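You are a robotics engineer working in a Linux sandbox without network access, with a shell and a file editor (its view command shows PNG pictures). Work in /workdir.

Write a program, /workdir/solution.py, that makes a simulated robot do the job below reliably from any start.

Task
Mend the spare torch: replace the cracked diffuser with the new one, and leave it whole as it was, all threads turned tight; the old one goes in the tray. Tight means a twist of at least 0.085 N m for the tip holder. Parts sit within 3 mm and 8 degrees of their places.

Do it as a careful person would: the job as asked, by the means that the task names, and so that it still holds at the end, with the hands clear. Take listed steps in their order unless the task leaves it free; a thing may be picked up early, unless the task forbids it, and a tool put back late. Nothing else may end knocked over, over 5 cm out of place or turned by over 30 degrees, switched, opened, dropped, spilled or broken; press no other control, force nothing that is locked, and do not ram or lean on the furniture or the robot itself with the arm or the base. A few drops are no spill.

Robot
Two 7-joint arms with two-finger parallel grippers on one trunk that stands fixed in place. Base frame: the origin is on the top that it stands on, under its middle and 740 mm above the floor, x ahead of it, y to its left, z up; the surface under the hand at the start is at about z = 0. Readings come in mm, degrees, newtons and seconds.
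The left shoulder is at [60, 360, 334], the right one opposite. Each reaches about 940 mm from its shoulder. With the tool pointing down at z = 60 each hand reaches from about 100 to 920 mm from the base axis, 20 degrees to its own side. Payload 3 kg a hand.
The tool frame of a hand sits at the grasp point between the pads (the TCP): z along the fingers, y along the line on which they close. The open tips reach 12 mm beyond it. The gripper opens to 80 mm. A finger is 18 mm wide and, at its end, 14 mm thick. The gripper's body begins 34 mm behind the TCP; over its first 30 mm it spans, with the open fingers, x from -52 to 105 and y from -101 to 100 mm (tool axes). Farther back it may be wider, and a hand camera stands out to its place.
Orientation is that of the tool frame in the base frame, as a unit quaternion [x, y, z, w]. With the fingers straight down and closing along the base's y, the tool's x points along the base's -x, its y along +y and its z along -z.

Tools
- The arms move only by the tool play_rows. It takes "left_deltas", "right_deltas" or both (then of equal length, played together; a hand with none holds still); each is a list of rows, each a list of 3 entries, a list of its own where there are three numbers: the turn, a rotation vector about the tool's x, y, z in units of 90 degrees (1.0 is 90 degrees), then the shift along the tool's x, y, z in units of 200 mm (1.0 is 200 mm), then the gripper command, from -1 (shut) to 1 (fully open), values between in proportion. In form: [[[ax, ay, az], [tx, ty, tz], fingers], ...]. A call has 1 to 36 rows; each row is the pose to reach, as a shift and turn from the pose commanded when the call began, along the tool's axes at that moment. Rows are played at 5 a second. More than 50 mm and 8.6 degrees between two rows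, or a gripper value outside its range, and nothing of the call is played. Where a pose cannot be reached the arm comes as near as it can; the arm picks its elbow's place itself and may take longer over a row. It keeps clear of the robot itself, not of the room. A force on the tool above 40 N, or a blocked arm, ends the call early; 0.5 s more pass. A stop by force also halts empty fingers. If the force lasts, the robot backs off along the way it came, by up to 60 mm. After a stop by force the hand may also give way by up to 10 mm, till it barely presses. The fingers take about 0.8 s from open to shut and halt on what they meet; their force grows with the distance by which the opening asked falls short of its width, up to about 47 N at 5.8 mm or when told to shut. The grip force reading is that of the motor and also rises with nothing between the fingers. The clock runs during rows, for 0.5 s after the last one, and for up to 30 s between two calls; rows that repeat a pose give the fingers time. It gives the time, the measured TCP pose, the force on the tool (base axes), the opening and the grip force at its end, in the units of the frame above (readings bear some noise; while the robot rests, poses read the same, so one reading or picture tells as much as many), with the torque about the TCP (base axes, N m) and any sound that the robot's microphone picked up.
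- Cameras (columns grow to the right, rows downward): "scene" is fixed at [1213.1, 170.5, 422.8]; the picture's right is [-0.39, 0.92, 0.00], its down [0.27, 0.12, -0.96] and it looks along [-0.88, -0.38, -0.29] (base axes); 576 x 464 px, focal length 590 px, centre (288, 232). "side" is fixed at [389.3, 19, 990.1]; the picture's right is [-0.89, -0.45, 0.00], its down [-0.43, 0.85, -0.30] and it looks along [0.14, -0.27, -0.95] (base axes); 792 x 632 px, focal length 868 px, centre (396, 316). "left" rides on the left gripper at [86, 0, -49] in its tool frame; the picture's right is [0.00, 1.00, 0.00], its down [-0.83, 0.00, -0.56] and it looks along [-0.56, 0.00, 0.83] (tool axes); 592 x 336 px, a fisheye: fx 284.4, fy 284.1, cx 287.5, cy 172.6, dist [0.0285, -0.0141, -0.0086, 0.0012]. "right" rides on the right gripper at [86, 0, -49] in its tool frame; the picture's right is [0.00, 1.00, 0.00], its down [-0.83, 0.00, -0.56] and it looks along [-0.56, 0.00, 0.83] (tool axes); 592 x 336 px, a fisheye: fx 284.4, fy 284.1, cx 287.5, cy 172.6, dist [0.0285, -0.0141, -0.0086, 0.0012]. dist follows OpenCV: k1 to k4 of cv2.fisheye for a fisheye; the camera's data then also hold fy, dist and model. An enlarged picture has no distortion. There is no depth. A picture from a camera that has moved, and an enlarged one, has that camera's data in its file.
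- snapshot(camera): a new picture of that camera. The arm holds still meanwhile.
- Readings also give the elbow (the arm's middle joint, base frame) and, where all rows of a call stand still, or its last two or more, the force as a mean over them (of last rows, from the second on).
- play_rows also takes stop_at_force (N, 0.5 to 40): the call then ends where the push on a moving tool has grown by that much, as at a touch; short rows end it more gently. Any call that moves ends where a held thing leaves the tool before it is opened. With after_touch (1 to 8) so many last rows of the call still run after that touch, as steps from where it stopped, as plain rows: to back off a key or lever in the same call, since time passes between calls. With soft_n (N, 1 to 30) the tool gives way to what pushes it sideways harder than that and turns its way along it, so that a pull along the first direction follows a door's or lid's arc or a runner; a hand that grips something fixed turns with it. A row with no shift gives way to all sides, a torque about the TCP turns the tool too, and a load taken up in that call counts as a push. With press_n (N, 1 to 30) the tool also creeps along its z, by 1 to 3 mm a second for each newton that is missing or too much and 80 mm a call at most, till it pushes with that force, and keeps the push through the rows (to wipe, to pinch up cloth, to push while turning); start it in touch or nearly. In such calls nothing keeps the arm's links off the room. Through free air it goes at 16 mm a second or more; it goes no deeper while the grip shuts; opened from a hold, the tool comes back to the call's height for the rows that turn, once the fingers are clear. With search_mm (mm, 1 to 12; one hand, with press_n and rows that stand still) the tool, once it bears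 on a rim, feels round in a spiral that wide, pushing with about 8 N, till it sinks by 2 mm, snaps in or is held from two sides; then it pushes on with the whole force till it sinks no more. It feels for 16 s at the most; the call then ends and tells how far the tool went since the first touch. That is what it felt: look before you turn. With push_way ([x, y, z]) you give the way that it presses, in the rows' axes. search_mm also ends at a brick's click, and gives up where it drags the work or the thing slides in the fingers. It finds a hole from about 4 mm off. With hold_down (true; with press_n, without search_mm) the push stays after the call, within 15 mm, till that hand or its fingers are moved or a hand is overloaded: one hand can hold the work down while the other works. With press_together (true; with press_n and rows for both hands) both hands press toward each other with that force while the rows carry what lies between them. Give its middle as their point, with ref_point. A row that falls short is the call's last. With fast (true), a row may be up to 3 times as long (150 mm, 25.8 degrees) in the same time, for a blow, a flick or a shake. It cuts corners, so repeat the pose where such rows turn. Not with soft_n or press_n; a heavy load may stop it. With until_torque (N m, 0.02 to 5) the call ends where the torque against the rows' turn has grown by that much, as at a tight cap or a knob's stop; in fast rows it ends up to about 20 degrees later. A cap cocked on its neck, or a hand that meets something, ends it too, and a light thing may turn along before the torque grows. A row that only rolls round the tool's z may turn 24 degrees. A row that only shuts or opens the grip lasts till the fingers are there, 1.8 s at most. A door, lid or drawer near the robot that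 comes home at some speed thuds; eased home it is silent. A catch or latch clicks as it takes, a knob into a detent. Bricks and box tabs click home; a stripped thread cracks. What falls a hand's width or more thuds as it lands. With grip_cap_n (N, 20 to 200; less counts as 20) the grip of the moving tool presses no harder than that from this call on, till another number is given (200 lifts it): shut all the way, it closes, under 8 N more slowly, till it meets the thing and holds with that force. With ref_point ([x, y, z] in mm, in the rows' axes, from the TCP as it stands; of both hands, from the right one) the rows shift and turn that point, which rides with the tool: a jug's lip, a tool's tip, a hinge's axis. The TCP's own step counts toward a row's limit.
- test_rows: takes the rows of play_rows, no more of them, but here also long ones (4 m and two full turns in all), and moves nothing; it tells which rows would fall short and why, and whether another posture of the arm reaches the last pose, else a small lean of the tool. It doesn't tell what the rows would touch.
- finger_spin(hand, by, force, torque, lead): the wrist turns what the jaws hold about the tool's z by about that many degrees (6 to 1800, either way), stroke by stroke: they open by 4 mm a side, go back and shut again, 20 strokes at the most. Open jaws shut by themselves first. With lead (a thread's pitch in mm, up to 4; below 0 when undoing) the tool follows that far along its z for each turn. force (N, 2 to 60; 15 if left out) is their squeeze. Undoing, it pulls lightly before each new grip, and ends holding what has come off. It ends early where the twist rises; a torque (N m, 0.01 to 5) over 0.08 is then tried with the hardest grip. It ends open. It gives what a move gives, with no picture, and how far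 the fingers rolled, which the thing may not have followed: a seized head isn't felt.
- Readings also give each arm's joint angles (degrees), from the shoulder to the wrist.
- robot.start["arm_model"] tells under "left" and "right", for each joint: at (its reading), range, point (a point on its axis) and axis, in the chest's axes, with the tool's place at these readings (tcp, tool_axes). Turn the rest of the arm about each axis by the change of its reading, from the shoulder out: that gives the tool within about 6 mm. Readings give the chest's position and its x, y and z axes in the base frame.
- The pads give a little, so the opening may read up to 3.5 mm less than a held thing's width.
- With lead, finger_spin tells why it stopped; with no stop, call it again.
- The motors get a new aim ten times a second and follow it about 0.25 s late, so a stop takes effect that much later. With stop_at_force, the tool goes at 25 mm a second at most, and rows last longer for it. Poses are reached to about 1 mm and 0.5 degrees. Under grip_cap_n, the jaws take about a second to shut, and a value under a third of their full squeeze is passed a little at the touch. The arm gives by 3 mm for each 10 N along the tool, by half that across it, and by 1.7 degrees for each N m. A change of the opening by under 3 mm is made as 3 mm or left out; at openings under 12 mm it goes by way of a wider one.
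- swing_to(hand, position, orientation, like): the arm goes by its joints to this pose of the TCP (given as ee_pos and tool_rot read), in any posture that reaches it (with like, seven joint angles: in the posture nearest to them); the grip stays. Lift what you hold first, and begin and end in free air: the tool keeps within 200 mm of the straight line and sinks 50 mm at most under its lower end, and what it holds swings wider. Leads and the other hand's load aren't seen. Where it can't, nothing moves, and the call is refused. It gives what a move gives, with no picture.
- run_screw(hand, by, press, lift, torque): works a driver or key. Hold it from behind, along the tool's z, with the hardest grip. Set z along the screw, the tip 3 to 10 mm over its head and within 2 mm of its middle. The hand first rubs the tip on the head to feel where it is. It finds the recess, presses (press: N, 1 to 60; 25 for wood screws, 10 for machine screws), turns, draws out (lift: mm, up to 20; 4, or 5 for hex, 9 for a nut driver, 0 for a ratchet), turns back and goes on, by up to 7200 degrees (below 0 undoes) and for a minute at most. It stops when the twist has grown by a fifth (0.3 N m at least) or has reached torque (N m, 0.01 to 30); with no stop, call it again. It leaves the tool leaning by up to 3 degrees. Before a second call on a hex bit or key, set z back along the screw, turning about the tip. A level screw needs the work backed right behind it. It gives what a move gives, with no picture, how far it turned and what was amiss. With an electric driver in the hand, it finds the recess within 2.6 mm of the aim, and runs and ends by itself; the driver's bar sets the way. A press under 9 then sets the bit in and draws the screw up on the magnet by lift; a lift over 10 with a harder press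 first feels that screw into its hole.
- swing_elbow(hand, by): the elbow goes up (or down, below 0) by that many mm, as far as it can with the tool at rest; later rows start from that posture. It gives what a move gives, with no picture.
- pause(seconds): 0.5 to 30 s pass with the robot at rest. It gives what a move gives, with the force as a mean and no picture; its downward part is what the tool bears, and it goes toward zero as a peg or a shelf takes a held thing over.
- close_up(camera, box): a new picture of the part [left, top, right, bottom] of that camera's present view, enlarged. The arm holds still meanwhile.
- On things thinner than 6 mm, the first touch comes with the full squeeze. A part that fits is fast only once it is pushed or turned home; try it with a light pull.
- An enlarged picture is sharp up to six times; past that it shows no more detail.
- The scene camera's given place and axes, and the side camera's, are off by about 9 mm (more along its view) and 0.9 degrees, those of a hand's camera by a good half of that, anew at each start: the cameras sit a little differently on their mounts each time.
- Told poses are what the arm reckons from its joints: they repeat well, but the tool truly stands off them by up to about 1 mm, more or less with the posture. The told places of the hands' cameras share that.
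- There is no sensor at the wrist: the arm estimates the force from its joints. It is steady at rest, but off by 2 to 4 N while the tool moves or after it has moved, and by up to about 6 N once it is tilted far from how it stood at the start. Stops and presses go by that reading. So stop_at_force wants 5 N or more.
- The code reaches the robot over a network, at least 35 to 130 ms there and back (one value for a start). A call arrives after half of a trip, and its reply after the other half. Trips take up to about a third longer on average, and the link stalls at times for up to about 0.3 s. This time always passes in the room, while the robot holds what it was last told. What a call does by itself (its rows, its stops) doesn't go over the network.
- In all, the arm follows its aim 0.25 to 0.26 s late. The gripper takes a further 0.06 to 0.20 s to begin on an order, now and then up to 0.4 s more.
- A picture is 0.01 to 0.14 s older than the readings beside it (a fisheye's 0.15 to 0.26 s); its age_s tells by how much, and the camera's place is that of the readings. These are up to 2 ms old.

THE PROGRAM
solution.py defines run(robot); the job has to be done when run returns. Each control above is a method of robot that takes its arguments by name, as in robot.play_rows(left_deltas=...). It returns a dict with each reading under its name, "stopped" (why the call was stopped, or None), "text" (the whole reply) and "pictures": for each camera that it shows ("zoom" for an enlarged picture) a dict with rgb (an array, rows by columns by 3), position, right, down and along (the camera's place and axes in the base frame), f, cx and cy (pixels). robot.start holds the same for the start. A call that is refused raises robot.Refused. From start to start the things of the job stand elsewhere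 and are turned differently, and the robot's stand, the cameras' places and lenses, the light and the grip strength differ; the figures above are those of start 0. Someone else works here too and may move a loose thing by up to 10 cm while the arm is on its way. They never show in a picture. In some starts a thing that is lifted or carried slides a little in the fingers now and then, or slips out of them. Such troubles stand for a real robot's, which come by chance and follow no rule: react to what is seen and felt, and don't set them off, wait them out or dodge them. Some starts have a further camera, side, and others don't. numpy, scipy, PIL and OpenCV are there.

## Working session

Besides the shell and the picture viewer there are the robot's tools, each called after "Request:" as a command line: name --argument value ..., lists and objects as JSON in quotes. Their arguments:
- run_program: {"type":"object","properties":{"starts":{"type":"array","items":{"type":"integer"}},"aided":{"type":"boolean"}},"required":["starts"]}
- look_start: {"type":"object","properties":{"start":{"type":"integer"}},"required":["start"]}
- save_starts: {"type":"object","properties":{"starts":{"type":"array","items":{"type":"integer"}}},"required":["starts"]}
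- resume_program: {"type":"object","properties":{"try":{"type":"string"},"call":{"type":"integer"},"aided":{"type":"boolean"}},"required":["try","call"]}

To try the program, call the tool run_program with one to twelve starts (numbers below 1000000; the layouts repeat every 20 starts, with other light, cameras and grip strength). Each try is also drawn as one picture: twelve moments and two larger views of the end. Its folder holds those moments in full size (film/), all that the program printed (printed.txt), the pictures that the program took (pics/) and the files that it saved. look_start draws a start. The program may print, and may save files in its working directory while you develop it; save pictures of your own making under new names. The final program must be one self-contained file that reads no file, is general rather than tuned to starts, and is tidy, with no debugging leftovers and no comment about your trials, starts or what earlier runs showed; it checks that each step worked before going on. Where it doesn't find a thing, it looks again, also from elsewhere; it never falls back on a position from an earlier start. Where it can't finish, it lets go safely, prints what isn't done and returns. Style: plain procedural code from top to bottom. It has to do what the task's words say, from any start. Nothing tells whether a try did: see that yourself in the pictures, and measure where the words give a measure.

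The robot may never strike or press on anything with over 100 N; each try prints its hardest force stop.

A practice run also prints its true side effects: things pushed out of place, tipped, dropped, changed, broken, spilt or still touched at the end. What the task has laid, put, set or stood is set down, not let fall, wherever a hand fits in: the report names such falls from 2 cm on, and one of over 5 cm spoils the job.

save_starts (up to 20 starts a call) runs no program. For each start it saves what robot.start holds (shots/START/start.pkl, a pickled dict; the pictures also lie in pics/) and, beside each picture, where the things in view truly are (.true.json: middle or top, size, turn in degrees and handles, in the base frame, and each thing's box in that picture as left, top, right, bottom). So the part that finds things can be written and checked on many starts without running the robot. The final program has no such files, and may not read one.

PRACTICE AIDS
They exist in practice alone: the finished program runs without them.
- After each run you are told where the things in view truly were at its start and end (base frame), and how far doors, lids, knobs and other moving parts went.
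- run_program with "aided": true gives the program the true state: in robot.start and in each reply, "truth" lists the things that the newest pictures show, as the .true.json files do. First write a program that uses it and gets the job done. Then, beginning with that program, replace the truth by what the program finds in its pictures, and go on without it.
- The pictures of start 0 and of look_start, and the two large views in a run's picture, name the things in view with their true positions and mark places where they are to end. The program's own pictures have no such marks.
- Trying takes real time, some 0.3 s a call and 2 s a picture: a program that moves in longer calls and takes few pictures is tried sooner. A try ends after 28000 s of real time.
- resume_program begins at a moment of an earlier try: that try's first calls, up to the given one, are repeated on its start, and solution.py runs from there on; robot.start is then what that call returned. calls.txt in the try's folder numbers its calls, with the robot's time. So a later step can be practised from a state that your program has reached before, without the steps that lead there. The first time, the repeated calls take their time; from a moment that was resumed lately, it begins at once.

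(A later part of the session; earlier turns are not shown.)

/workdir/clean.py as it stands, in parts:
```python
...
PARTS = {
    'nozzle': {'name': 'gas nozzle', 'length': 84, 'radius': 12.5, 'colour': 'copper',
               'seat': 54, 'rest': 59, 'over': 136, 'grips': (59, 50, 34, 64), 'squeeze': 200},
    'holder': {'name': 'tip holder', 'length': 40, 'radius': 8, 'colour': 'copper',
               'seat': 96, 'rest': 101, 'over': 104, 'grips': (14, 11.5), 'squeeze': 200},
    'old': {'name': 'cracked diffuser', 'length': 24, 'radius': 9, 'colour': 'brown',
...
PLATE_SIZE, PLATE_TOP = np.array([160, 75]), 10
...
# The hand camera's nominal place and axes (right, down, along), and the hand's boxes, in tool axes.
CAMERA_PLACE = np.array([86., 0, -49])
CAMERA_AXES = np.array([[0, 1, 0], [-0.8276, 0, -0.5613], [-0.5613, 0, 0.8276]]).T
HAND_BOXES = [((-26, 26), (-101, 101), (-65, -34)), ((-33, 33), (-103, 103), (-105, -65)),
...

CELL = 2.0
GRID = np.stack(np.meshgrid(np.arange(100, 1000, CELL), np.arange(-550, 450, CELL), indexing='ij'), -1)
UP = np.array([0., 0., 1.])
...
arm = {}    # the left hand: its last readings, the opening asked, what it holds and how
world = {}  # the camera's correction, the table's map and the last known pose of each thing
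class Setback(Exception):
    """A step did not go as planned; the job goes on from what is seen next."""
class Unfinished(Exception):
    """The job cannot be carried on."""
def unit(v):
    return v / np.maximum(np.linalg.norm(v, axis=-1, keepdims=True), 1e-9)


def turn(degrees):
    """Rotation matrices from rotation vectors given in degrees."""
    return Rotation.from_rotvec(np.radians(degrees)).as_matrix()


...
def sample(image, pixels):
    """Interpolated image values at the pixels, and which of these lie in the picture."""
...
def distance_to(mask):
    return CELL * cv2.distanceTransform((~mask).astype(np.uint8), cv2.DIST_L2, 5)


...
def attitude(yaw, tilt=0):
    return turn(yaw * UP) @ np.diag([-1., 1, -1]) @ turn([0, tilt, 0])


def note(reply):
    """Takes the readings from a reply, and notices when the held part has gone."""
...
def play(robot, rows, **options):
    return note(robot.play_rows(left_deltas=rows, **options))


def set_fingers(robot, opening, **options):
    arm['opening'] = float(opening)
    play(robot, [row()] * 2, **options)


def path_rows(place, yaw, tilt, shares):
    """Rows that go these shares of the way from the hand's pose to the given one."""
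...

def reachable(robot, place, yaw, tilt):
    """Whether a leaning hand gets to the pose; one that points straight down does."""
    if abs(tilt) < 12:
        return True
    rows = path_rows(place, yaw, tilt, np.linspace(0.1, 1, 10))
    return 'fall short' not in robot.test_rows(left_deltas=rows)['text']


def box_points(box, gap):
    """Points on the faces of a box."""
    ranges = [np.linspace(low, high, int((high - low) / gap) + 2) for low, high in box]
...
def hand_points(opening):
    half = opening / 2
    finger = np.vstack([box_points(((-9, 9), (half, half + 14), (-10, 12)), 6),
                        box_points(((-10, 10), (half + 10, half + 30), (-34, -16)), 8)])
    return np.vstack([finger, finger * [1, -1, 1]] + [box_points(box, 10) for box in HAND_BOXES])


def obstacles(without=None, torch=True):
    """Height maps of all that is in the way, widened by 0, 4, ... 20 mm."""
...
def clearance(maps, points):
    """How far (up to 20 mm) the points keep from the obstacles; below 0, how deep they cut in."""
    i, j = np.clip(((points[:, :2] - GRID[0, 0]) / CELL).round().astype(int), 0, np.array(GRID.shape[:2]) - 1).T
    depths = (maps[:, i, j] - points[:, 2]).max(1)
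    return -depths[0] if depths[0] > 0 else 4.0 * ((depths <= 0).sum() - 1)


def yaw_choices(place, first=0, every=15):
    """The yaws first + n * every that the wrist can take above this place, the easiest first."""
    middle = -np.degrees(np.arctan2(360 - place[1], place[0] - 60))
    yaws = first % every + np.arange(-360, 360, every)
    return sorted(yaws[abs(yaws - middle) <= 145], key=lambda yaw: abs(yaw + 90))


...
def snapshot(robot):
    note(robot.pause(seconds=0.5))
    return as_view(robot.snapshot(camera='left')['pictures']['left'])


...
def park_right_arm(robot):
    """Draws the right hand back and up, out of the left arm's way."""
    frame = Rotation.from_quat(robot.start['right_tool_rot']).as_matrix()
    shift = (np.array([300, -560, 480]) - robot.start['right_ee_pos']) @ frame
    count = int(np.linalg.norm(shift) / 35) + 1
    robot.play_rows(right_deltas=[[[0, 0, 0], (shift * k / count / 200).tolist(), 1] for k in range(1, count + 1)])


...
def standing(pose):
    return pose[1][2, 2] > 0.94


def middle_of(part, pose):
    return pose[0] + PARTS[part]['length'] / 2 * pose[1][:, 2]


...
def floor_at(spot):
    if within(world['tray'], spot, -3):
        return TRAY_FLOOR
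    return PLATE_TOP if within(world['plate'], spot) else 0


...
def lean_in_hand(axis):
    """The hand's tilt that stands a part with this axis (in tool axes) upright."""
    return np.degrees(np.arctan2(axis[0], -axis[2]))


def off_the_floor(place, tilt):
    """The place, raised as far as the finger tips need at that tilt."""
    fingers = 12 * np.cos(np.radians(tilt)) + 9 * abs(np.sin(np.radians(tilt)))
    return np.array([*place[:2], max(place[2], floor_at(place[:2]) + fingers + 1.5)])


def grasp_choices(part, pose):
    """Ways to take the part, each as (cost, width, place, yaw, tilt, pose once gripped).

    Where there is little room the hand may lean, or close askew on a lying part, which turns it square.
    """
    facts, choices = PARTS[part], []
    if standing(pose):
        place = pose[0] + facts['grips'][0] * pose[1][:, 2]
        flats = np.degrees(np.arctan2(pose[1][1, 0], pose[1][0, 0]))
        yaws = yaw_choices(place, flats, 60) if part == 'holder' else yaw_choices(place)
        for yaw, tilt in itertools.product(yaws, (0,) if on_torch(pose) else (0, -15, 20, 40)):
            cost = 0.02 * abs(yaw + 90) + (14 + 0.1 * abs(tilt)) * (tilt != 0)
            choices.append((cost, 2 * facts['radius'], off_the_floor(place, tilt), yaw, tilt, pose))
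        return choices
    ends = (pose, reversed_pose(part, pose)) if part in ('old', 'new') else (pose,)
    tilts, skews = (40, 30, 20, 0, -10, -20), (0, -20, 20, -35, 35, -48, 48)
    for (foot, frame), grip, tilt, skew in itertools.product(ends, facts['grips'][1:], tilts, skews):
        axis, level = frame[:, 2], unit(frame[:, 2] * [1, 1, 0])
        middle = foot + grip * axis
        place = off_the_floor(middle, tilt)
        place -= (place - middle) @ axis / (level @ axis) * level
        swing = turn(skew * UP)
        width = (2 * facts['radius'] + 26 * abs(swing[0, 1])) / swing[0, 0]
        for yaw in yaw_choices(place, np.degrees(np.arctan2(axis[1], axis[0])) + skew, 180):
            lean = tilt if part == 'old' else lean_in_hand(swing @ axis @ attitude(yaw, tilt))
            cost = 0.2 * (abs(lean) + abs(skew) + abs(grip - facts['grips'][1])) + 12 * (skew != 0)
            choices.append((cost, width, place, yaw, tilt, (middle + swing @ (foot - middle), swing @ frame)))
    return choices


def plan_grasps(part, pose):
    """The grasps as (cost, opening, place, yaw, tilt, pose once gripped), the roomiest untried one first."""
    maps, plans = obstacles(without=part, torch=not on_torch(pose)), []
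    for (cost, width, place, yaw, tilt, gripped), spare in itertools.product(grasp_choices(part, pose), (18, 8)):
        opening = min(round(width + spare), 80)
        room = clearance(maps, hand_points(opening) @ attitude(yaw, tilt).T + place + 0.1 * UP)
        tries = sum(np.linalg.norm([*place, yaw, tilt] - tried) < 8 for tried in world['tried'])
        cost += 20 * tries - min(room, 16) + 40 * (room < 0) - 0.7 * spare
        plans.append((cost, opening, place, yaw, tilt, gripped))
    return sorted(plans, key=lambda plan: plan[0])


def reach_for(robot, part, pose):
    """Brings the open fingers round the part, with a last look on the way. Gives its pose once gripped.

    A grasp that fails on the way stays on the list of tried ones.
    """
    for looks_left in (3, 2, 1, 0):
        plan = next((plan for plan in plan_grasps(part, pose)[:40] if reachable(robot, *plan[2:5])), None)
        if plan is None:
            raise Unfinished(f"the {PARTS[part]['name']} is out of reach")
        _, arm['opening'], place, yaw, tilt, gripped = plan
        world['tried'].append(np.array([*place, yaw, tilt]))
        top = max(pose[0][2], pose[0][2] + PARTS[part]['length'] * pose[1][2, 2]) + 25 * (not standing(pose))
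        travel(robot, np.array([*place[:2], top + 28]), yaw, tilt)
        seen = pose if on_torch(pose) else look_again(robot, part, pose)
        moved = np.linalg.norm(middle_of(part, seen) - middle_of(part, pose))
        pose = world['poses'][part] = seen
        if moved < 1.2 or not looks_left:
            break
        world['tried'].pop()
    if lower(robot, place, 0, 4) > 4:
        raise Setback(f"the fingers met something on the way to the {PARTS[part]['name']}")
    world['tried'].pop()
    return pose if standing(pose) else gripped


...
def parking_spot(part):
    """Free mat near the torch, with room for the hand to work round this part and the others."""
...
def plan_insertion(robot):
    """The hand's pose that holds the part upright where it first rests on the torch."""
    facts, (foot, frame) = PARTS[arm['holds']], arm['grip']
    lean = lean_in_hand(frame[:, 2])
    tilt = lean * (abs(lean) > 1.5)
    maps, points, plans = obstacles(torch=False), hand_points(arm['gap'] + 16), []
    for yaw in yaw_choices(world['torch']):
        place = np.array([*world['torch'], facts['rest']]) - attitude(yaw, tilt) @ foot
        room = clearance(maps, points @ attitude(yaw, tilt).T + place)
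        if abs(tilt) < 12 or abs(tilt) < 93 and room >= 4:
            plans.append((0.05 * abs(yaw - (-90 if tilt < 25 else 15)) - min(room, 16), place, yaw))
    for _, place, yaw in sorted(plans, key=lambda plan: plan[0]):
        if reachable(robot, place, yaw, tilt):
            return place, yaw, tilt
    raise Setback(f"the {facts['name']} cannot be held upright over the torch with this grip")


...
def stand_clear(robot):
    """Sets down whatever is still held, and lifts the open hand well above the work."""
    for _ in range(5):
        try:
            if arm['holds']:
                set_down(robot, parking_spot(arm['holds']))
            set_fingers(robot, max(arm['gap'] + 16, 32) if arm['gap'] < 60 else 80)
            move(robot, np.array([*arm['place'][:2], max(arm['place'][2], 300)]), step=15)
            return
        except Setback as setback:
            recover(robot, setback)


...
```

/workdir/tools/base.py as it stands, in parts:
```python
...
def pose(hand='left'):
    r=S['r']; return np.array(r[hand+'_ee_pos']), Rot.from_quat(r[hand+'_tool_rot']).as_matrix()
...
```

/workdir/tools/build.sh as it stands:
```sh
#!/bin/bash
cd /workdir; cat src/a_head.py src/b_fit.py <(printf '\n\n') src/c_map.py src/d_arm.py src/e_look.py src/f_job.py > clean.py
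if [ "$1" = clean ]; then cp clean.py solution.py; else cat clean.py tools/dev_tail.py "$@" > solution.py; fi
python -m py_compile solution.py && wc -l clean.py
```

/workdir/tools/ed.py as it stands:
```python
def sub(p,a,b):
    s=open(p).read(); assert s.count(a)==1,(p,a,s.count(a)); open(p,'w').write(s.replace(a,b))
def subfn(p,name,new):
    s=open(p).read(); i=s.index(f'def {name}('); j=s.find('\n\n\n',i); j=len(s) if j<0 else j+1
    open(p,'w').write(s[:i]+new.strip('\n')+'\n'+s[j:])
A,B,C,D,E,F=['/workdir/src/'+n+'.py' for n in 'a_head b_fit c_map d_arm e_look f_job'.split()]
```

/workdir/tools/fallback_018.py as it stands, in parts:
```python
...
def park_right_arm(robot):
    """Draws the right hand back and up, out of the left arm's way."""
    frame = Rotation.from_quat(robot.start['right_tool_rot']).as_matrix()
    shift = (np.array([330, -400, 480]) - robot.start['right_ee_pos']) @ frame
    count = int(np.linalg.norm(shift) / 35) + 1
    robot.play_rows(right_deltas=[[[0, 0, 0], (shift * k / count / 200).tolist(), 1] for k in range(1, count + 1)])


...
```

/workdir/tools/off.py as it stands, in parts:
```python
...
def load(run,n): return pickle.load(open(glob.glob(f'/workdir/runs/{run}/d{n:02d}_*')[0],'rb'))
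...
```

View /tmp/a.png

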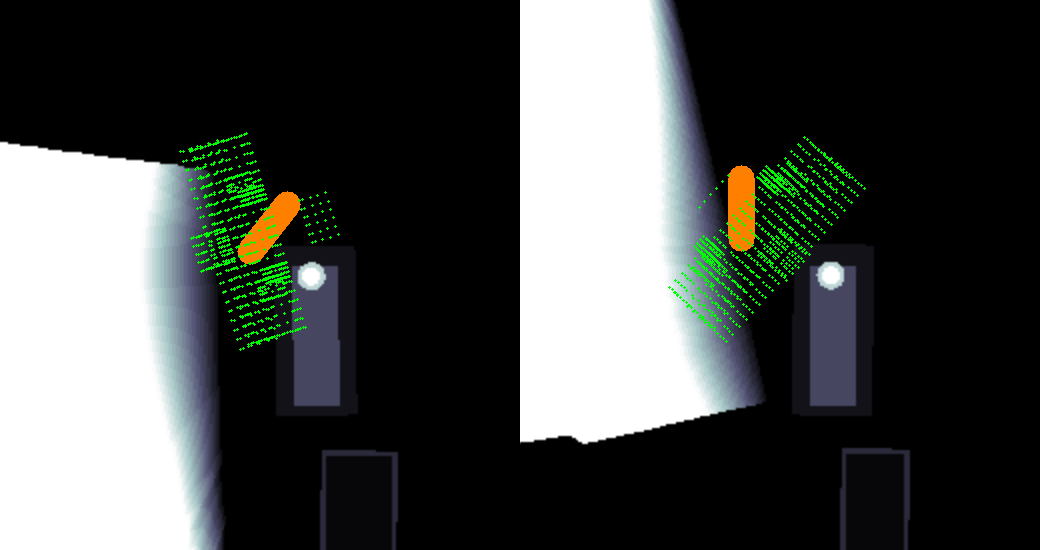

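```bash
cd /workdir; python - <<'E'
exec(open('tools/ed.py').read())
sub(E,"[300, -560, 480]","[330, -400, 480]")
sub(D,"    arm['opening'] = float(opening)\n","    arm['opening'] = float(min(opening, 80))\n")
sub(F,"    set_fingers(robot, max(arm['gap'] + 16, 32) if arm['gap'] < 60 else 80)\n","    set_fingers(robot, max(arm['gap'] + 16, 32))\n")
sub(A,"CAMERA_PLACE = np.array([86., 0, -49])\n","CAMERA_PLACE = np.array([86., 0, -49])\n")
sub(A,"CELL = 2.0\n","SHOULDER = np.array([60., 360., 334.])\nCELL = 2.0\n")
sub(D,"-np.degrees(np.arctan2(360 - place[1], place[0] - 60))","np.degrees(np.arctan2(place[1] - SHOULDER[1], place[0] - SHOULDER[0]))")
subfn(D,'reachable','''
def reachable(robot, place, yaw, tilt):
    """Whether a leaning hand gets to the pose without folding the wrist; one that points straight down does."""
    if abs(tilt) < 12:
        return True
    if attitude(yaw, tilt)[:2, 2] @ unit((place - SHOULDER)[:2]) > 0.45:
        return False
    rows = path_rows(place, yaw, tilt, np.linspace(0.1, 1, 10))
    return 'fall short' not in robot.test_rows(left_deltas=rows)['text']
''')
sub(F,"""            cost = 0.2 * (abs(lean) + abs(skew) + abs(grip - facts['grips'][1])) + 12 * (skew != 0)
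""","""            cost = 0.2 * (abs(lean) + abs(skew) + abs(grip - facts['grips'][1])) + 12 * (skew != 0)
            cost += 20 * (not -72 < lean < 93)
""")
sub(F,"(-90 if tilt < 25 else 15)","np.interp(tilt, (-40, -12, 12, 40), (-135, -90, -90, 15))")
sub(F,'''    """The grasps as (cost, opening, place, yaw, tilt, pose once gripped), the roomiest untried one first."""''',
'''    """The grasps as (cost, room, opening, place, yaw, tilt, pose once gripped), the roomiest untried one first."""''')
sub(F,"""        tries = sum(np.linalg.norm([*place, yaw, tilt] - tried) < 8 for tried in world['tried'])
        cost += 20 * tries - min(room, 16) + 40 * (room < 0) - 0.7 * spare
        plans.append((cost, opening, place, yaw, tilt, gripped))
    return sorted(plans, key=lambda plan: plan[0])
""","""        cost += 20 * times_tried(place, yaw, tilt) - min(room, 16) + 60 * (room < 0) - 0.7 * spare
        plans.append((cost, room, opening, place, yaw, tilt, gripped))
    return sorted(plans, key=lambda plan: plan[0])


def plan_strokes(part, pose, maps):
    \"\"\"Ways to draw a lying part into the open, as (gain, start, stroke): from behind, or rolling it from on top.\"\"\"
    radius, axis, strokes = PARTS[part]['radius'], pose[1][:, 2], []
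    line = pose[0] + np.linspace(0, PARTS[part]['length'], 9)[:, None] * axis
    space = np.minimum(distance_to(maps[0] > PLATE_TOP), 100).T
    for point, way in itertools.product(line[2:7:2], turn(np.arange(0, 360, 20)[:, None] * UP)[:, :, 0]):
        behind = next(spot for spot in point - np.arange(20, 120, 2)[:, None] * way
                      if np.linalg.norm(line - spot, axis=1).min() > radius + 18)
        rolled = 25 * (way - way @ axis * axis)
        for start, end, shift in ((behind + 2 * UP, point + 45 * way + 2 * UP, 70 * way),
                                  (behind + 2 * UP, point + 10 * way + 2 * UP, 35 * way),
                                  (point - 4 * way + (radius + 12) * UP, point + 45 * way + (radius + 12) * UP, rolled)):
            if clearance(maps, line + shift - (radius - 3) * UP) >= 0:
                gain = sample(space, ((line + shift)[:, :2] - GRID[0, 0]) / CELL)[0].mean()
                strokes.append((gain, off_the_floor(start, 0), end - start))
    return sorted(strokes, key=lambda stroke: -stroke[0])


def rake_out(robot, part, pose):
    \"\"\"Draws a lying part out of a spot that is too tight for a grasp, with the shut fingers.\"\"\"
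    maps = obstacles(without=part)
    for _, start, stroke in plan_strokes(part, pose, maps)[:60]:
        path, plans = start + np.linspace(0, 1, 6)[:, None, None] * stroke, []
        for yaw, tilt in itertools.product(yaw_choices(start), (0, -11)):
            room = clearance(maps, (hand_points(0) @ attitude(yaw, tilt).T + path).reshape(-1, 3))
            plans.append((room, yaw, tilt))
        room, yaw, tilt = max(plans, key=lambda plan: plan[0])
        if room >= 0 and not times_tried(start, 0, 0):
            world['tried'].append(np.array([*start, 0, 0]))
            set_fingers(robot, 0)
            travel(robot, start + 35 * UP, yaw, tilt)
            if lower(robot, start, 1, 2) < 15:
                move(robot, arm['place'] + stroke, step=5, stop_at_force=12)
            world['poses'][part] = (pose[0] + stroke / 2, pose[1])
            raise Setback(f"the {PARTS[part]['name']} had to be drawn into the open")
""")
sub(F,"def plan_grasps(","""def times_tried(place, yaw, tilt):
    return sum(np.linalg.norm([*place, yaw, tilt] - tried) < 8 for tried in world['tried'])


def plan_grasps(""")
sub(F,"""        plan = next((plan for plan in plan_grasps(part, pose)[:40] if reachable(robot, *plan[2:5])), None)
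""","""        plan = next(plan for plan in plan_grasps(part, pose) if reachable(robot, *plan[3:6]))
""")
sub(F,"""        if plan is None:
            raise Unfinished(f"the {PARTS[part]['name']} is out of reach")
        _, arm['opening'], place, yaw, tilt, gripped = plan
""","""        if plan[1] < 0 and not standing(pose):
            rake_out(robot, part, pose)
        arm['opening'], place, yaw, tilt, gripped = plan[2:]
""")
E
tools/build.sh
cat > tools/mc4.py <<'E'
import pickle,time,sys,glob
exec(open('/workdir/clean.py').read())
np.set_printoptions(precision=1,suppress=True,linewidth=200)
rng=np.random.default_rng(0); arm.update(holds=None)
from collections import Counter
C=Counter(); t0=time.time(); ims=[]
def reachable(robot,place,yaw,tilt): return attitude(yaw, tilt)[:2, 2] @ unit((place - SHOULDER)[:2]) <= 0.45
REC={}
def set_fingers(*a,**k): pass
def travel(robot,p,yaw,tilt): REC['yaw']=(yaw,tilt)
def lower(robot,p,*a): arm['place']=p; return 0
def move(robot,p,**k): REC['end']=p
for s in (30,5,9,0,15,11):
    world.update(pickle.load(open(f'/workdir/runs/021_start{s}/world.pkl','rb'))); world['tried']=[]
    T=world['torch']; part='nozzle'; f=PARTS[part]
    world['poses']={'nozzle':None,'holder':(np.array([*T,96]),np.eye(3)),'old':None,'new':None}
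    H=obstacles(); n=0
    im=cv2.resize(cv2.applyColorMap(np.clip(H[0]*2,0,255).astype(np.uint8),cv2.COLORMAP_BONE),None,fx=2,fy=2); 
    px=lambda p:(int(p[1]-GRID[0,0,1]),int(p[0]-GRID[0,0,0]))
    while n<25:
        c=T+[-30,-60]+rng.normal(0,[70,50],2); h=rng.uniform(0,360); fl=floor_at(c)
        fr=turn(h*UP)@turn([0,-90,0]); foot=np.array([*c,fl+f['radius']])-f['length']/2*fr[:,2]
        pts=np.array([foot+k*fr[:,2]+f['radius']*turn(b*UP)[:,0]*0.6 for k in np.linspace(0,f['length'],5) for b in range(0,360,60)]); pts[:,2]=fl+2
        world['poses']['nozzle']=None; world['tried']=[]
        if clearance(H,pts)<0: continue
        n+=1
        p=next(p for p in plan_grasps(part,(foot,fr)) if reachable(None,*p[3:6])); room=p[1]
        k='ok'
        if room<0:
            t=time.time()
            try: rake_out(None,part,(foot,fr)); k='stuck'
            except Setback: k='roll' if arm['place'][2]>fl+30 else 'push'
            C['t']=max(C['t'],round(time.time()-t,1))
            if k!='stuck': cv2.arrowedLine(im,px(arm['place']),px(REC['end']),(255,255,0),1)
        C[k]+=1
        if k!='ok': cv2.line(im,px(foot),px(foot+84*fr[:,2]),{'stuck':(0,0,255),'roll':(0,255,255),'push':(0,200,0)}[k],2)
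    ims.append(im[100:550,220:670])
print(dict(C),'%.1fs'%((time.time()-t0)/150))
cv2.imwrite('/tmp/a.png',np.vstack([np.hstack(ims[:3]),np.hstack(ims[3:])]))
E
python tools/mc4.py
```

```text
1173 clean.py
{'t': 3.6, 'roll': 21, 'ok': 119, 'stuck': 8, 'push': 2} 0.6s
```

View /tmp/a.png

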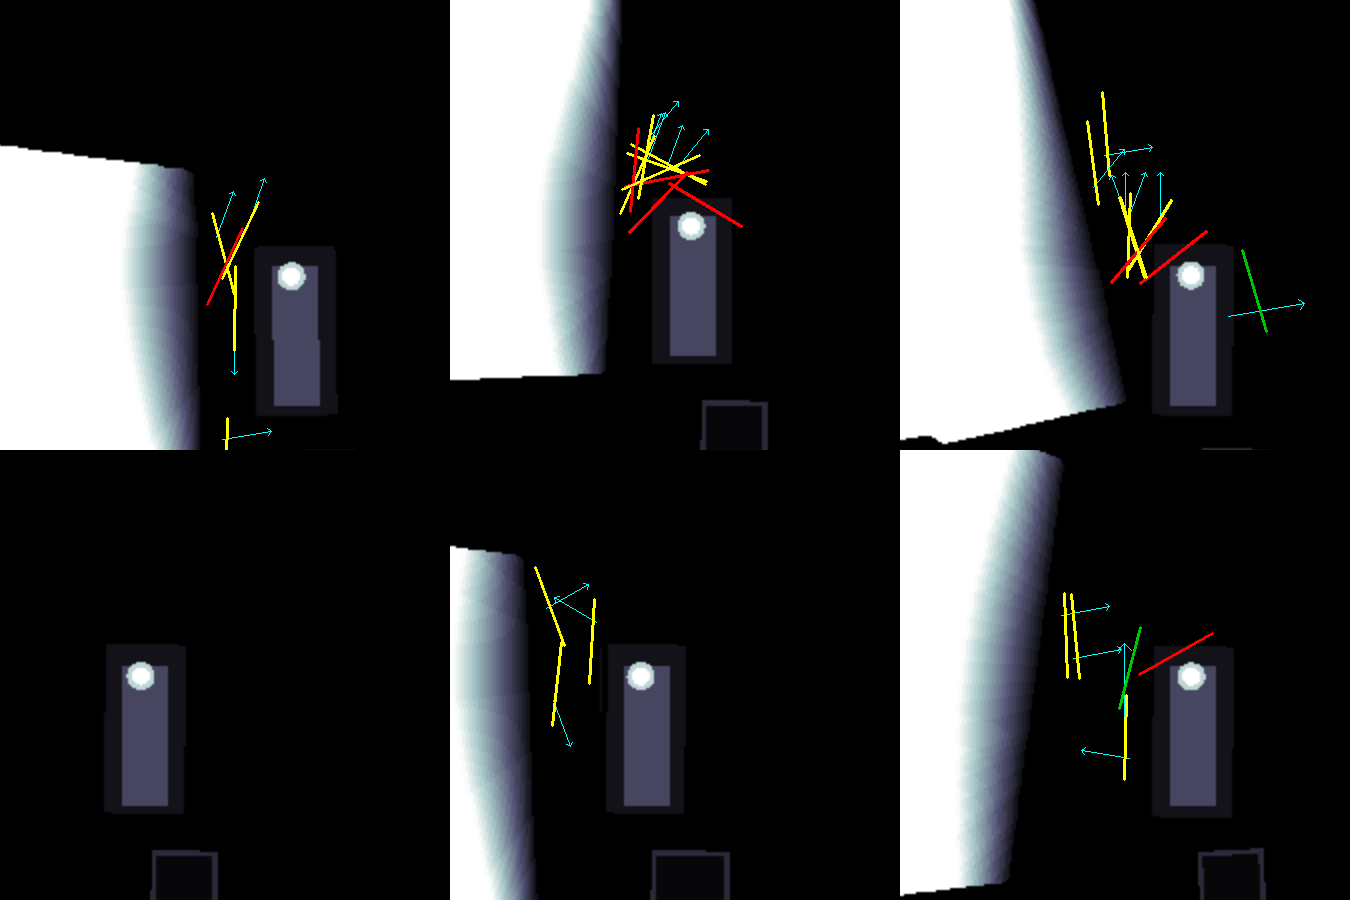

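```bash
cd /workdir; cat > tools/x_drag.py <<'E'

def _run(robot):
    arm.update({'holds': None, 'grip': None, 'opening': 40.0, 'tilt asked': 0, 'snapped': False})
    note(robot.pause(seconds=0.5))
    def where():
        robot.snapshot(camera='scene'); t=_n['truth']['gas nozzle']; print({k:v for k,v in t.items() if k not in('name','box')}); return np.array(t['centre'],float)
    for yaw,way,press,op in ((0,(0,40,0),5,0),(0,(0,-40,0),10,0),(0,(50,0,0),5,0),(-90,(-50,0,0),5,0),(-45,(0,40,0),5,0),(0,(30,30,0),5,0)):
        move(robot,np.array([*arm['place'][:2],170.]))
        c=where(); set_fingers(robot,op)
        move(robot,np.array([*c[:2],170.]),yaw,0); move(robot,np.array([*c[:2],55.]))
        move(robot,np.array([*c[:2],30.]),step=2,stop_at_force=7); print('touch at',arm['place'])
        w=np.array(way,float)
        r=play(robot,path_rows(arm['place']+w,yaw,0,np.linspace(0.1,1,10)),press_n=press); print(yaw,way,press,'->',arm['place'],r['left_wrist_force'],r['stopped'])
        move(robot,arm['place']+30*UP); print('moved',where()-c)
E
tools/build.sh tools/x_drag.py; sed -n '99,104p' runs/021_start15/calls.txt
```

```text
1173 clean.py
99 213.9 s close_up
100 225.6 s play_rows
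101 226.6 s pause
102 226.7 s close_up
103 238.4 s play_rows
104 240.2 s play_rows
```

Request:
resume_program --try "021_start15" --call 102 --aided true

```text
start 15: the program ran to its end; ended at 305 s after 55 calls; force stops 1, the hardest at 40 N; side effects: none; picture: runs/022_start15/film.png
truly, at the start (base frame, mm): diffuser middle [340.0, -126.0, 12.0], turned 117.0 degrees; tip holder middle [425.0, -140.0, 116.0], turned -180.0 degrees; gas nozzle middle [425.0, -140.0, 96.0], turned -180.0 degrees; scrap tray top [655.0, -90.0, 4.0], turned -180.0 degrees; leaflet middle [521.0, -346.0, 133.0], turned -178.0 degrees
truly, at the end (base frame, mm): diffuser middle [340.0, -126.0, 12.0], turned 117.0 degrees; tip holder middle [425.0, -140.0, 116.0], turned -180.0 degrees; gas nozzle middle [501.0, 1.0, 12.0], turned -1.0 degrees; cracked diffuser middle [425.0, -140.0, 84.0], turned 180.0 degrees; scrap tray top [655.0, -90.0, 4.0], turned -180.0 degrees; tray middle [655.0, -90.0, 12.0], turned -180.0 degrees; ladybird middle [799.0, -44.0, 10.0], turned -100.0 degrees; mouse middle [802.0, -139.0, 11.0], turned -95.0 degrees; leaflet middle [521.0, -346.0, 133.0], turned -178.0 degrees; wax tin middle [800.0, -230.0, 10.0], turned 180.0 degrees; napkin ring middle [890.0, -39.0, 10.0], turned -180.0 degrees; turtle middle [891.0, -139.0, 10.0], turned -80.0 degrees; candleholder middle [890.0, -230.0, 10.0], turned -170.0 degrees
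{'centre': [444.0, -25.0, 13.0], 'size': [25.0, 25.0, 84.0], 'yaw': -180.0, 'tilt': 90, 'foot_top_z': [-5.0, 30.0]}
touch at [444.1 -25.8  36.2]
0 (0, 40, 0) 5 -> [443.7  14.2  36.5] [1.1, -4.6, 5.7] None
{'centre': [446.0, -1.0, 12.0], 'size': [25.0, 25.0, 84.0], 'yaw': 180.0, 'tilt': 90, 'foot_top_z': [-6.0, 30.0]}
moved [ 2. 24. -1.]
{'centre': [446.0, -1.0, 12.0], 'size': [25.0, 25.0, 84.0], 'yaw': 180.0, 'tilt': 90, 'foot_top_z': [-6.0, 30.0]}
touch at [446.4  -1.4  36.2]
0 (0, -40, 0) 10 -> [448.4 -35.9  36.2] [-1.2, 18.4, 13.3] None
{'centre': [448.0, -33.0, 12.0], 'size': [25.0, 25.0, 84.0], 'yaw': 180.0, 'tilt': 90, 'foot_top_z': [-6.0, 30.0]}
moved [  2. -32.   0.]
{'centre': [448.0, -33.0, 12.0], 'size': [25.0, 25.0, 84.0], 'yaw': 180.0, 'tilt': 90, 'foot_top_z': [-6.0, 30.0]}
touch at [448.1 -32.8  36.2]
0 (50, 0, 0) 5 -> [498.  -33.3  27.1] [-1.2, -0.9, 1.1] None
{'centre': [457.0, -34.0, 13.0], 'size': [25.0, 25.0, 84.0], 'yaw': 180.0, 'tilt': 90, 'foot_top_z': [0.0, 25.0]}
moved [ 9. -1.  1.]
{'centre': [457.0, -34.0, 13.0], 'size': [25.0, 25.0, 84.0], 'yaw': 180.0, 'tilt': 90, 'foot_top_z': [0.0, 25.0]}
touch at [457.8 -33.6  36.2]
-90 (-50, 0, 0) 5 -> [406.7 -34.5  30.5] [0.4, -2.1, -0.2] None
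{'centre': [485.0, -35.0, 13.0], 'size': [25.0, 25.0, 84.0], 'yaw': 0.0, 'tilt': 90, 'foot_top_z': [-5.0, 30.0]}
moved [28. -1.  0.]
{'centre': [485.0, -35.0, 13.0], 'size': [25.0, 25.0, 84.0], 'yaw': 0.0, 'tilt': 90, 'foot_top_z': [-5.0, 30.0]}
touch at [485.5 -34.9  36.4]
-45 (0, 40, 0) 5 -> [484.9   4.5  36.2] [-1.6, -5.0, 2.6] None
{'centre': [488.0, -21.0, 12.0], 'size': [25.0, 25.0, 84.0], 'yaw': -2.0, 'tilt': 90, 'foot_top_z': [-6.0, 30.0]}
moved [ 3. 14. -1.]
{'centre': [488.0, -21.0, 12.0], 'size': [25.0, 25.0, 84.0], 'yaw': -2.0, 'tilt': 90, 'foot_top_z': [-6.0, 30.0]}
touch at [488.  -20.7  36.4]
0 (30, 30, 0) 5 -> [518.3   9.4  34.4] [-1.5, -1.6, -0.7] None
{'centre': [501.0, 1.0, 12.0], 'size': [25.0, 25.0, 84.0], 'yaw': -1.0, 'tilt': 90, 'foot_top_z': [-3.0, 27.0]}
moved [13. 22.  0.]
```

```bash
cd /workdir; cat > tools/x_drag.py <<'E'

def _run(robot):
    arm.update({'holds': None, 'grip': None, 'opening': 40.0, 'tilt asked': 0, 'snapped': False})
    note(robot.pause(seconds=0.5))
    def where():
        robot.snapshot(camera='scene'); t=_n['truth']['gas nozzle']; return np.array([*t['centre'],t['yaw']],float)
    for yaw,tilt,ang,press,back in ((0,0,0,6,10),(0,0,180,6,14),(0,-11,180,6,12),(0,0,0,6,7),(0,0,135,6,14),(0,0,-45,6,14),(0,0,120,8,14),(-90,0,-60,8,14),(-90,0,180,6,14),(0,-11,90,8,14),(-60,0,-30,8,14)):
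        move(robot,np.array([*arm['place'][:2],170.]))
        c=where(); set_fingers(robot,0); way=turn(ang*UP)[:,0]; s=c[:2]-back*way[:2]
        move(robot,np.array([*s,170.]),yaw,tilt); move(robot,np.array([*s,55.]))
        move(robot,np.array([*s,16.]),step=2,stop_at_force=7); z=arm['place'][2]
        r=play(robot,path_rows(arm['place']+50*way,yaw,tilt,np.linspace(0,1,16)),press_n=press); z2=arm['place'][2]
        move(robot,arm['place']+30*UP); d=where()-c; print(yaw,tilt,ang,press,back,'z',z,z2,r['left_wrist_force'],r['stopped'],'moved',d,'along way %.0f'%(d[:3]@way),'from',c)
E
tools/build.sh tools/x_drag.py
```

```text
1173 clean.py
```

Request:
resume_program --try "021_start15" --call 102 --aided true

```text
start 15: the program crashed; ended at 312 s after 60 calls; force stops 1, the hardest at 40 N; side effects: tip holder is still touched; picture: runs/023_start15/film.png
truly, at the start (base frame, mm): diffuser middle [340.0, -126.0, 12.0], turned 117.0 degrees; tip holder middle [425.0, -140.0, 116.0], turned -180.0 degrees; gas nozzle middle [425.0, -140.0, 96.0], turned -180.0 degrees; scrap tray top [655.0, -90.0, 4.0], turned -180.0 degrees; leaflet middle [521.0, -346.0, 133.0], turned -178.0 degrees
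truly, at the end (base frame, mm): diffuser middle [340.0, -126.0, 12.0], turned 117.0 degrees; tip holder middle [425.0, -140.0, 116.0], turned 180.0 degrees; gas nozzle middle [412.0, -27.0, 13.0], turned 2.0 degrees; cracked diffuser middle [425.0, -140.0, 84.0], turned 180.0 degrees; scrap tray top [655.0, -90.0, 4.0], turned -180.0 degrees; tray middle [655.0, -90.0, 12.0], turned -180.0 degrees; leaflet middle [521.0, -346.0, 133.0], turned -178.0 degrees; ladybird middle [799.0, -44.0, 10.0], turned -100.0 degrees; mouse middle [802.0, -139.0, 11.0], turned -95.0 degrees; wax tin middle [800.0, -230.0, 10.0], turned 180.0 degrees
0 0 0 6 10 z 36.3 35.0 [-0.1, -1.4, 2.7] None moved [23.  0.  0.  0.] along way 23 from [ 444.  -25.   13. -180.]
0 0 180 6 14 z 36.1 35.3 [0.0, 0.5, 4.0] None moved [-23.  -1.  -1.   0.] along way 23 from [ 467.  -25.   13. -180.]
0 -11 180 6 12 z 36.0 35.0 [-0.4, -1.0, 5.8] None moved [-26.   0.   0. 180.] along way 26 from [ 444.  -26.   12. -180.]
0 0 0 6 7 z 36.1 29.5 [-2.2, -1.2, -0.9] None moved [  19.    0.    0. -180.] along way 19 from [418. -26.  12.   0.]
0 0 135 6 14 z 36.7 37.1 [-0.2, -4.4, 7.7] None moved [-28.  20.   1. 180.] along way 34 from [ 437.  -26.   12. -180.]
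0 0 -45 6 14 z 36.4 36.2 [-2.8, 5.6, 6.7] None moved [  3. -21.   0.   2.] along way 17 from [409.  -6.  13.   0.]
Traceback (most recent call last):
  File "solution.py", line 1226, in run
    try: _run(_Proxy(robot))
         ~~~~^^^^^^^^^^^^^^^
  File "solution.py", line 1237, in _run
    move(robot,np.array([*s,170.]),yaw,tilt); move(robot,np.array([*s,55.]))
                                              ~~~~^^^^^^^^^^^^^^^^^^^^^^^^^^
  File "solution.py", line 419, in move
    raise Setback('the hand did not get where it was sent')
<run_path>.Setback: the hand did not get where it was sent
```

```bash
cd /workdir; python - <<'E'
exec(open('tools/ed.py').read())
s=open(F).read(); i=s.index('def plan_strokes('); j=s.index('def rake_out('); open(F,'w').write(s[:i]+s[j:])
subfn(F,'rake_out','''
def rake_out(robot, part, pose):
    """Rolls or drags a lying part toward the open, with the shut fingers pressed on its top."""
    radius, maps, goal = PARTS[part]['radius'], obstacles(without=part), parking_spot(part)
    line = pose[0] + PARTS[part]['length'] * np.array([[0.5], [0.3], [0.7], [0.1], [0.9]]) * pose[1][:, 2]
    ways = sorted(turn(np.arange(0, 360, 20)[:, None] * UP)[:, :, 0],
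                  key=lambda way: way[:2] @ unit(line[0, :2] - goal) * 25
                  - 2 * min(clearance(maps, line + 25 * way - (radius - 3) * UP), 12))
    for way, point in itertools.product(ways[:9], line):
        start = point - 14 * way + (radius + 11) * UP
        path = start + np.linspace(0, 50, 5)[:, None, None] * way
        room, yaw, tilt = max((clearance(maps, np.vstack(hand_points(0) @ attitude(yaw, tilt).T + path)), yaw, tilt)
                              for yaw in yaw_choices(start) for tilt in (0, -11))
        if room >= 0 and not times_tried(start, 0, 0):
            world['tried'].append(np.array([*start, 0, 0]))
            set_fingers(robot, 0)
            travel(robot, start + 25 * UP, yaw, tilt)
            if lower(robot, start, 8, 2) < 5:
                play(robot, path_rows(arm['place'] + 50 * way, yaw, tilt, np.linspace(0, 1, 16)), press_n=6)
                world['poses'][part] = (pose[0] + 25 * way, pose[1])
            raise Setback(f"the {PARTS[part]['name']} lay too tight to be gripped")
''')
E
tools/build.sh
cat > tools/mc4.py <<'E'
import pickle,time,sys,glob
exec(open('/workdir/clean.py').read())
np.set_printoptions(precision=1,suppress=True,linewidth=200)
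rng=np.random.default_rng(0); arm.update(holds=None)
from collections import Counter
C=Counter(); t0=time.time(); ims=[]
def reachable(robot,place,yaw,tilt): return abs(tilt)<12 or attitude(yaw, tilt)[:2, 2] @ unit((place - SHOULDER)[:2]) <= 0.45
def set_fingers(*a,**k): pass
def travel(*a): pass
def lower(robot,p,*a): arm['place']=p; return 0
def play(*a,**k): pass
def path_rows(*a): pass
for s in (30,5,9,0,15,11):
    world.update(pickle.load(open(f'/workdir/runs/021_start{s}/world.pkl','rb'))); world['tried']=[]
    T=world['torch']; part='nozzle'; f=PARTS[part]
    world['poses']={'nozzle':None,'holder':(np.array([*T,96]),np.eye(3)),'old':None,'new':None}
    H=obstacles(); n=0
    im=cv2.resize(cv2.applyColorMap(np.clip(H[0]*2,0,255).astype(np.uint8),cv2.COLORMAP_BONE),None,fx=2,fy=2); 
    px=lambda p:(int(p[1]-GRID[0,0,1]),int(p[0]-GRID[0,0,0]))
    while n<25:
        c=T+[-30,-60]+rng.normal(0,[70,50],2); h=rng.uniform(0,360); fl=floor_at(c)
        fr=turn(h*UP)@turn([0,-90,0]); foot=np.array([*c,fl+f['radius']])-f['length']/2*fr[:,2]
        pts=np.array([foot+k*fr[:,2]+f['radius']*turn(b*UP)[:,0]*0.6 for k in np.linspace(0,f['length'],5) for b in range(0,360,60)]); pts[:,2]=fl+2
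        world['poses']['nozzle']=None; world['tried']=[]
        if clearance(H,pts)<0: continue
        n+=1; pose=(foot,fr)
        for k in range(10):
            world['poses']['nozzle']=pose
            p=next(p for p in plan_grasps(part,pose) if reachable(None,*p[3:6]))
            if p[1]>=0: break
            t=time.time()
            try: rake_out(None,part,pose); k='stuck'; break
            except Setback: pass
            C['t']=max(C['t'],round(time.time()-t,1)); new=world['poses'][part]
            cv2.arrowedLine(im,px(middle_of(part,pose)),px(middle_of(part,new)),(255,255,0),1); pose=new
        C[k]+=1; C['regrasp']+=not -72<lean_in_hand(p[6][1][:,2]@attitude(p[4],p[5]))<93
        if k!=0: cv2.line(im,px(foot),px(foot+84*fr[:,2]),(0,0,255) if k=='stuck' or k==9 else (0,200,0),2)
    ims.append(im[100:550,220:670])
print(dict(C),'%.1fs'%((time.time()-t0)/150))
cv2.imwrite('/tmp/a.png',np.vstack([np.hstack(ims[:3]),np.hstack(ims[3:])]))
E
python tools/mc4.py
```

```text
1158 clean.py
{'t': 1.8, 3: 4, 'regrasp': 18, 0: 119, 'stuck': 10, 1: 12, 2: 5} 0.6s
```

View /tmp/a.png

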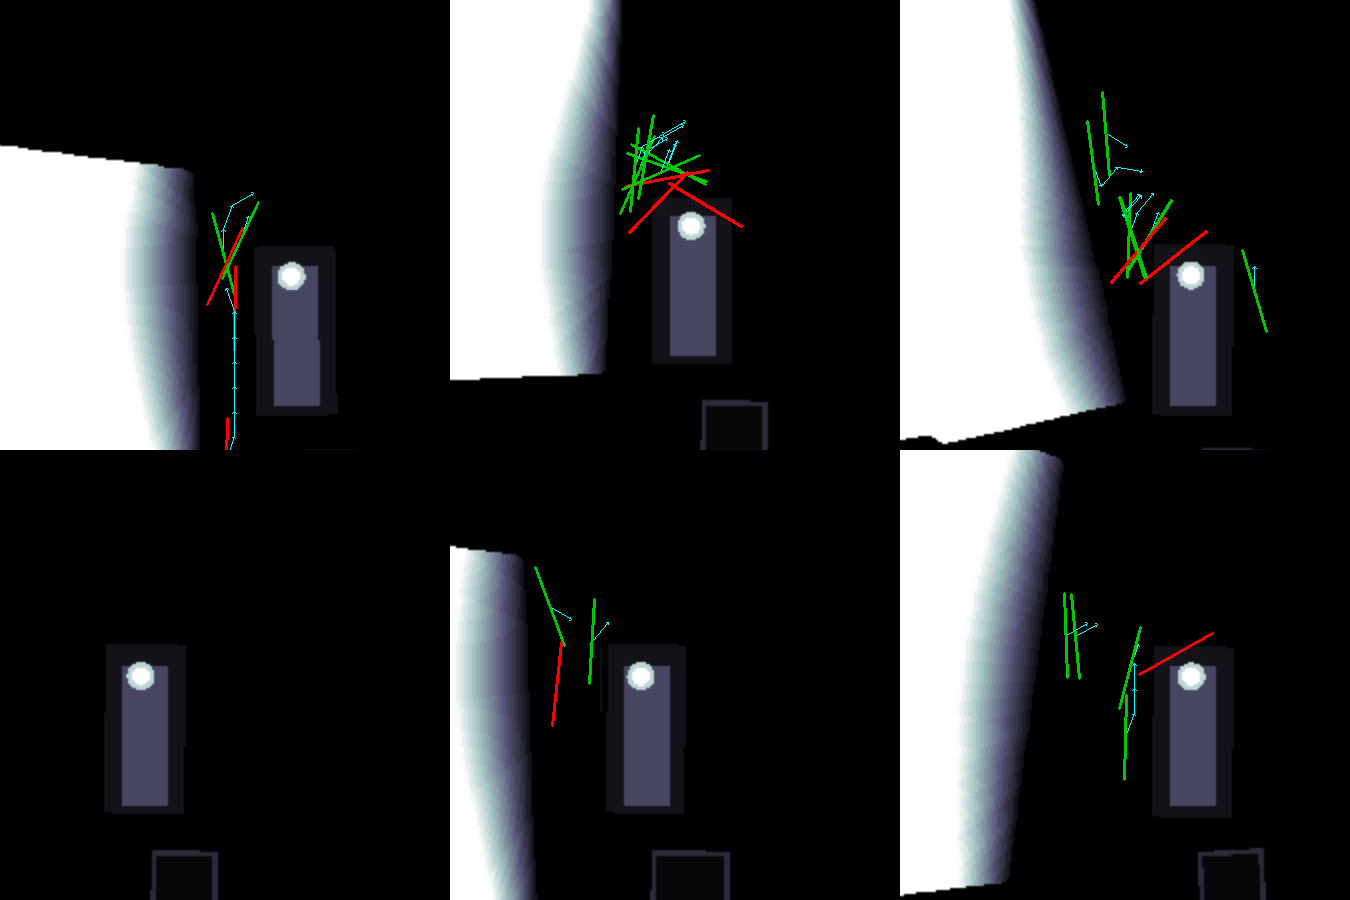

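```bash
cd /workdir; python - <<'E'
exec(open('tools/ed.py').read())
subfn(F,'rake_out','''
def rake_out(robot, part, pose):
    """Rolls or drags a lying part toward the open, with one finger of the open hand pressed on its top."""
    radius, maps, goal = PARTS[part]['radius'], obstacles(without=part), parking_spot(part)
    line = pose[0] + PARTS[part]['length'] * np.array([[0.5], [0.3], [0.7], [0.1], [0.9]]) * pose[1][:, 2]
    ways = sorted(turn(np.arange(0, 360, 20)[:, None] * UP)[:, :, 0],
                  key=lambda way: way[:2] @ unit(line[0, :2] - goal) * 25
                  - 2 * min(clearance(maps, line + 25 * way - (radius - 3) * UP), 12))
    for way, point in itertools.product(ways[:9], line):
        tip, plans = point - 12 * way + (radius + 11) * UP, []
        for yaw, tilt, finger in itertools.product(yaw_choices(tip), (0, -11), (-47, 47)):
            frame = attitude(yaw, tilt)
            path = tip - finger * frame[:, 1] + np.linspace(0, 45, 4)[:, None, None] * way
            plans.append((clearance(maps, np.vstack(hand_points(80) @ frame.T + path)), path[0, 0], yaw, tilt))
        room, place, yaw, tilt = max(plans, key=lambda plan: plan[0])
        if room >= 0 and not times_tried(tip, 0, 0):
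            world['tried'].append(np.array([*tip, 0, 0]))
            set_fingers(robot, 80)
            travel(robot, place + 25 * UP, yaw, tilt)
            if lower(robot, place, 8, 2) < 5:
                play(robot, path_rows(arm['place'] + 45 * way, yaw, tilt, np.linspace(0, 1, 16)), press_n=6)
                world['poses'][part] = (pose[0] + 25 * way, pose[1])
            raise Setback(f"the {PARTS[part]['name']} lay too tight to be gripped")
''')
E
tools/build.sh; python tools/mc4.py
```

```text
1160 clean.py
{'t': 1.1, 3: 4, 'regrasp': 21, 0: 119, 4: 1, 1: 14, 9: 3, 2: 9} 0.6s
```

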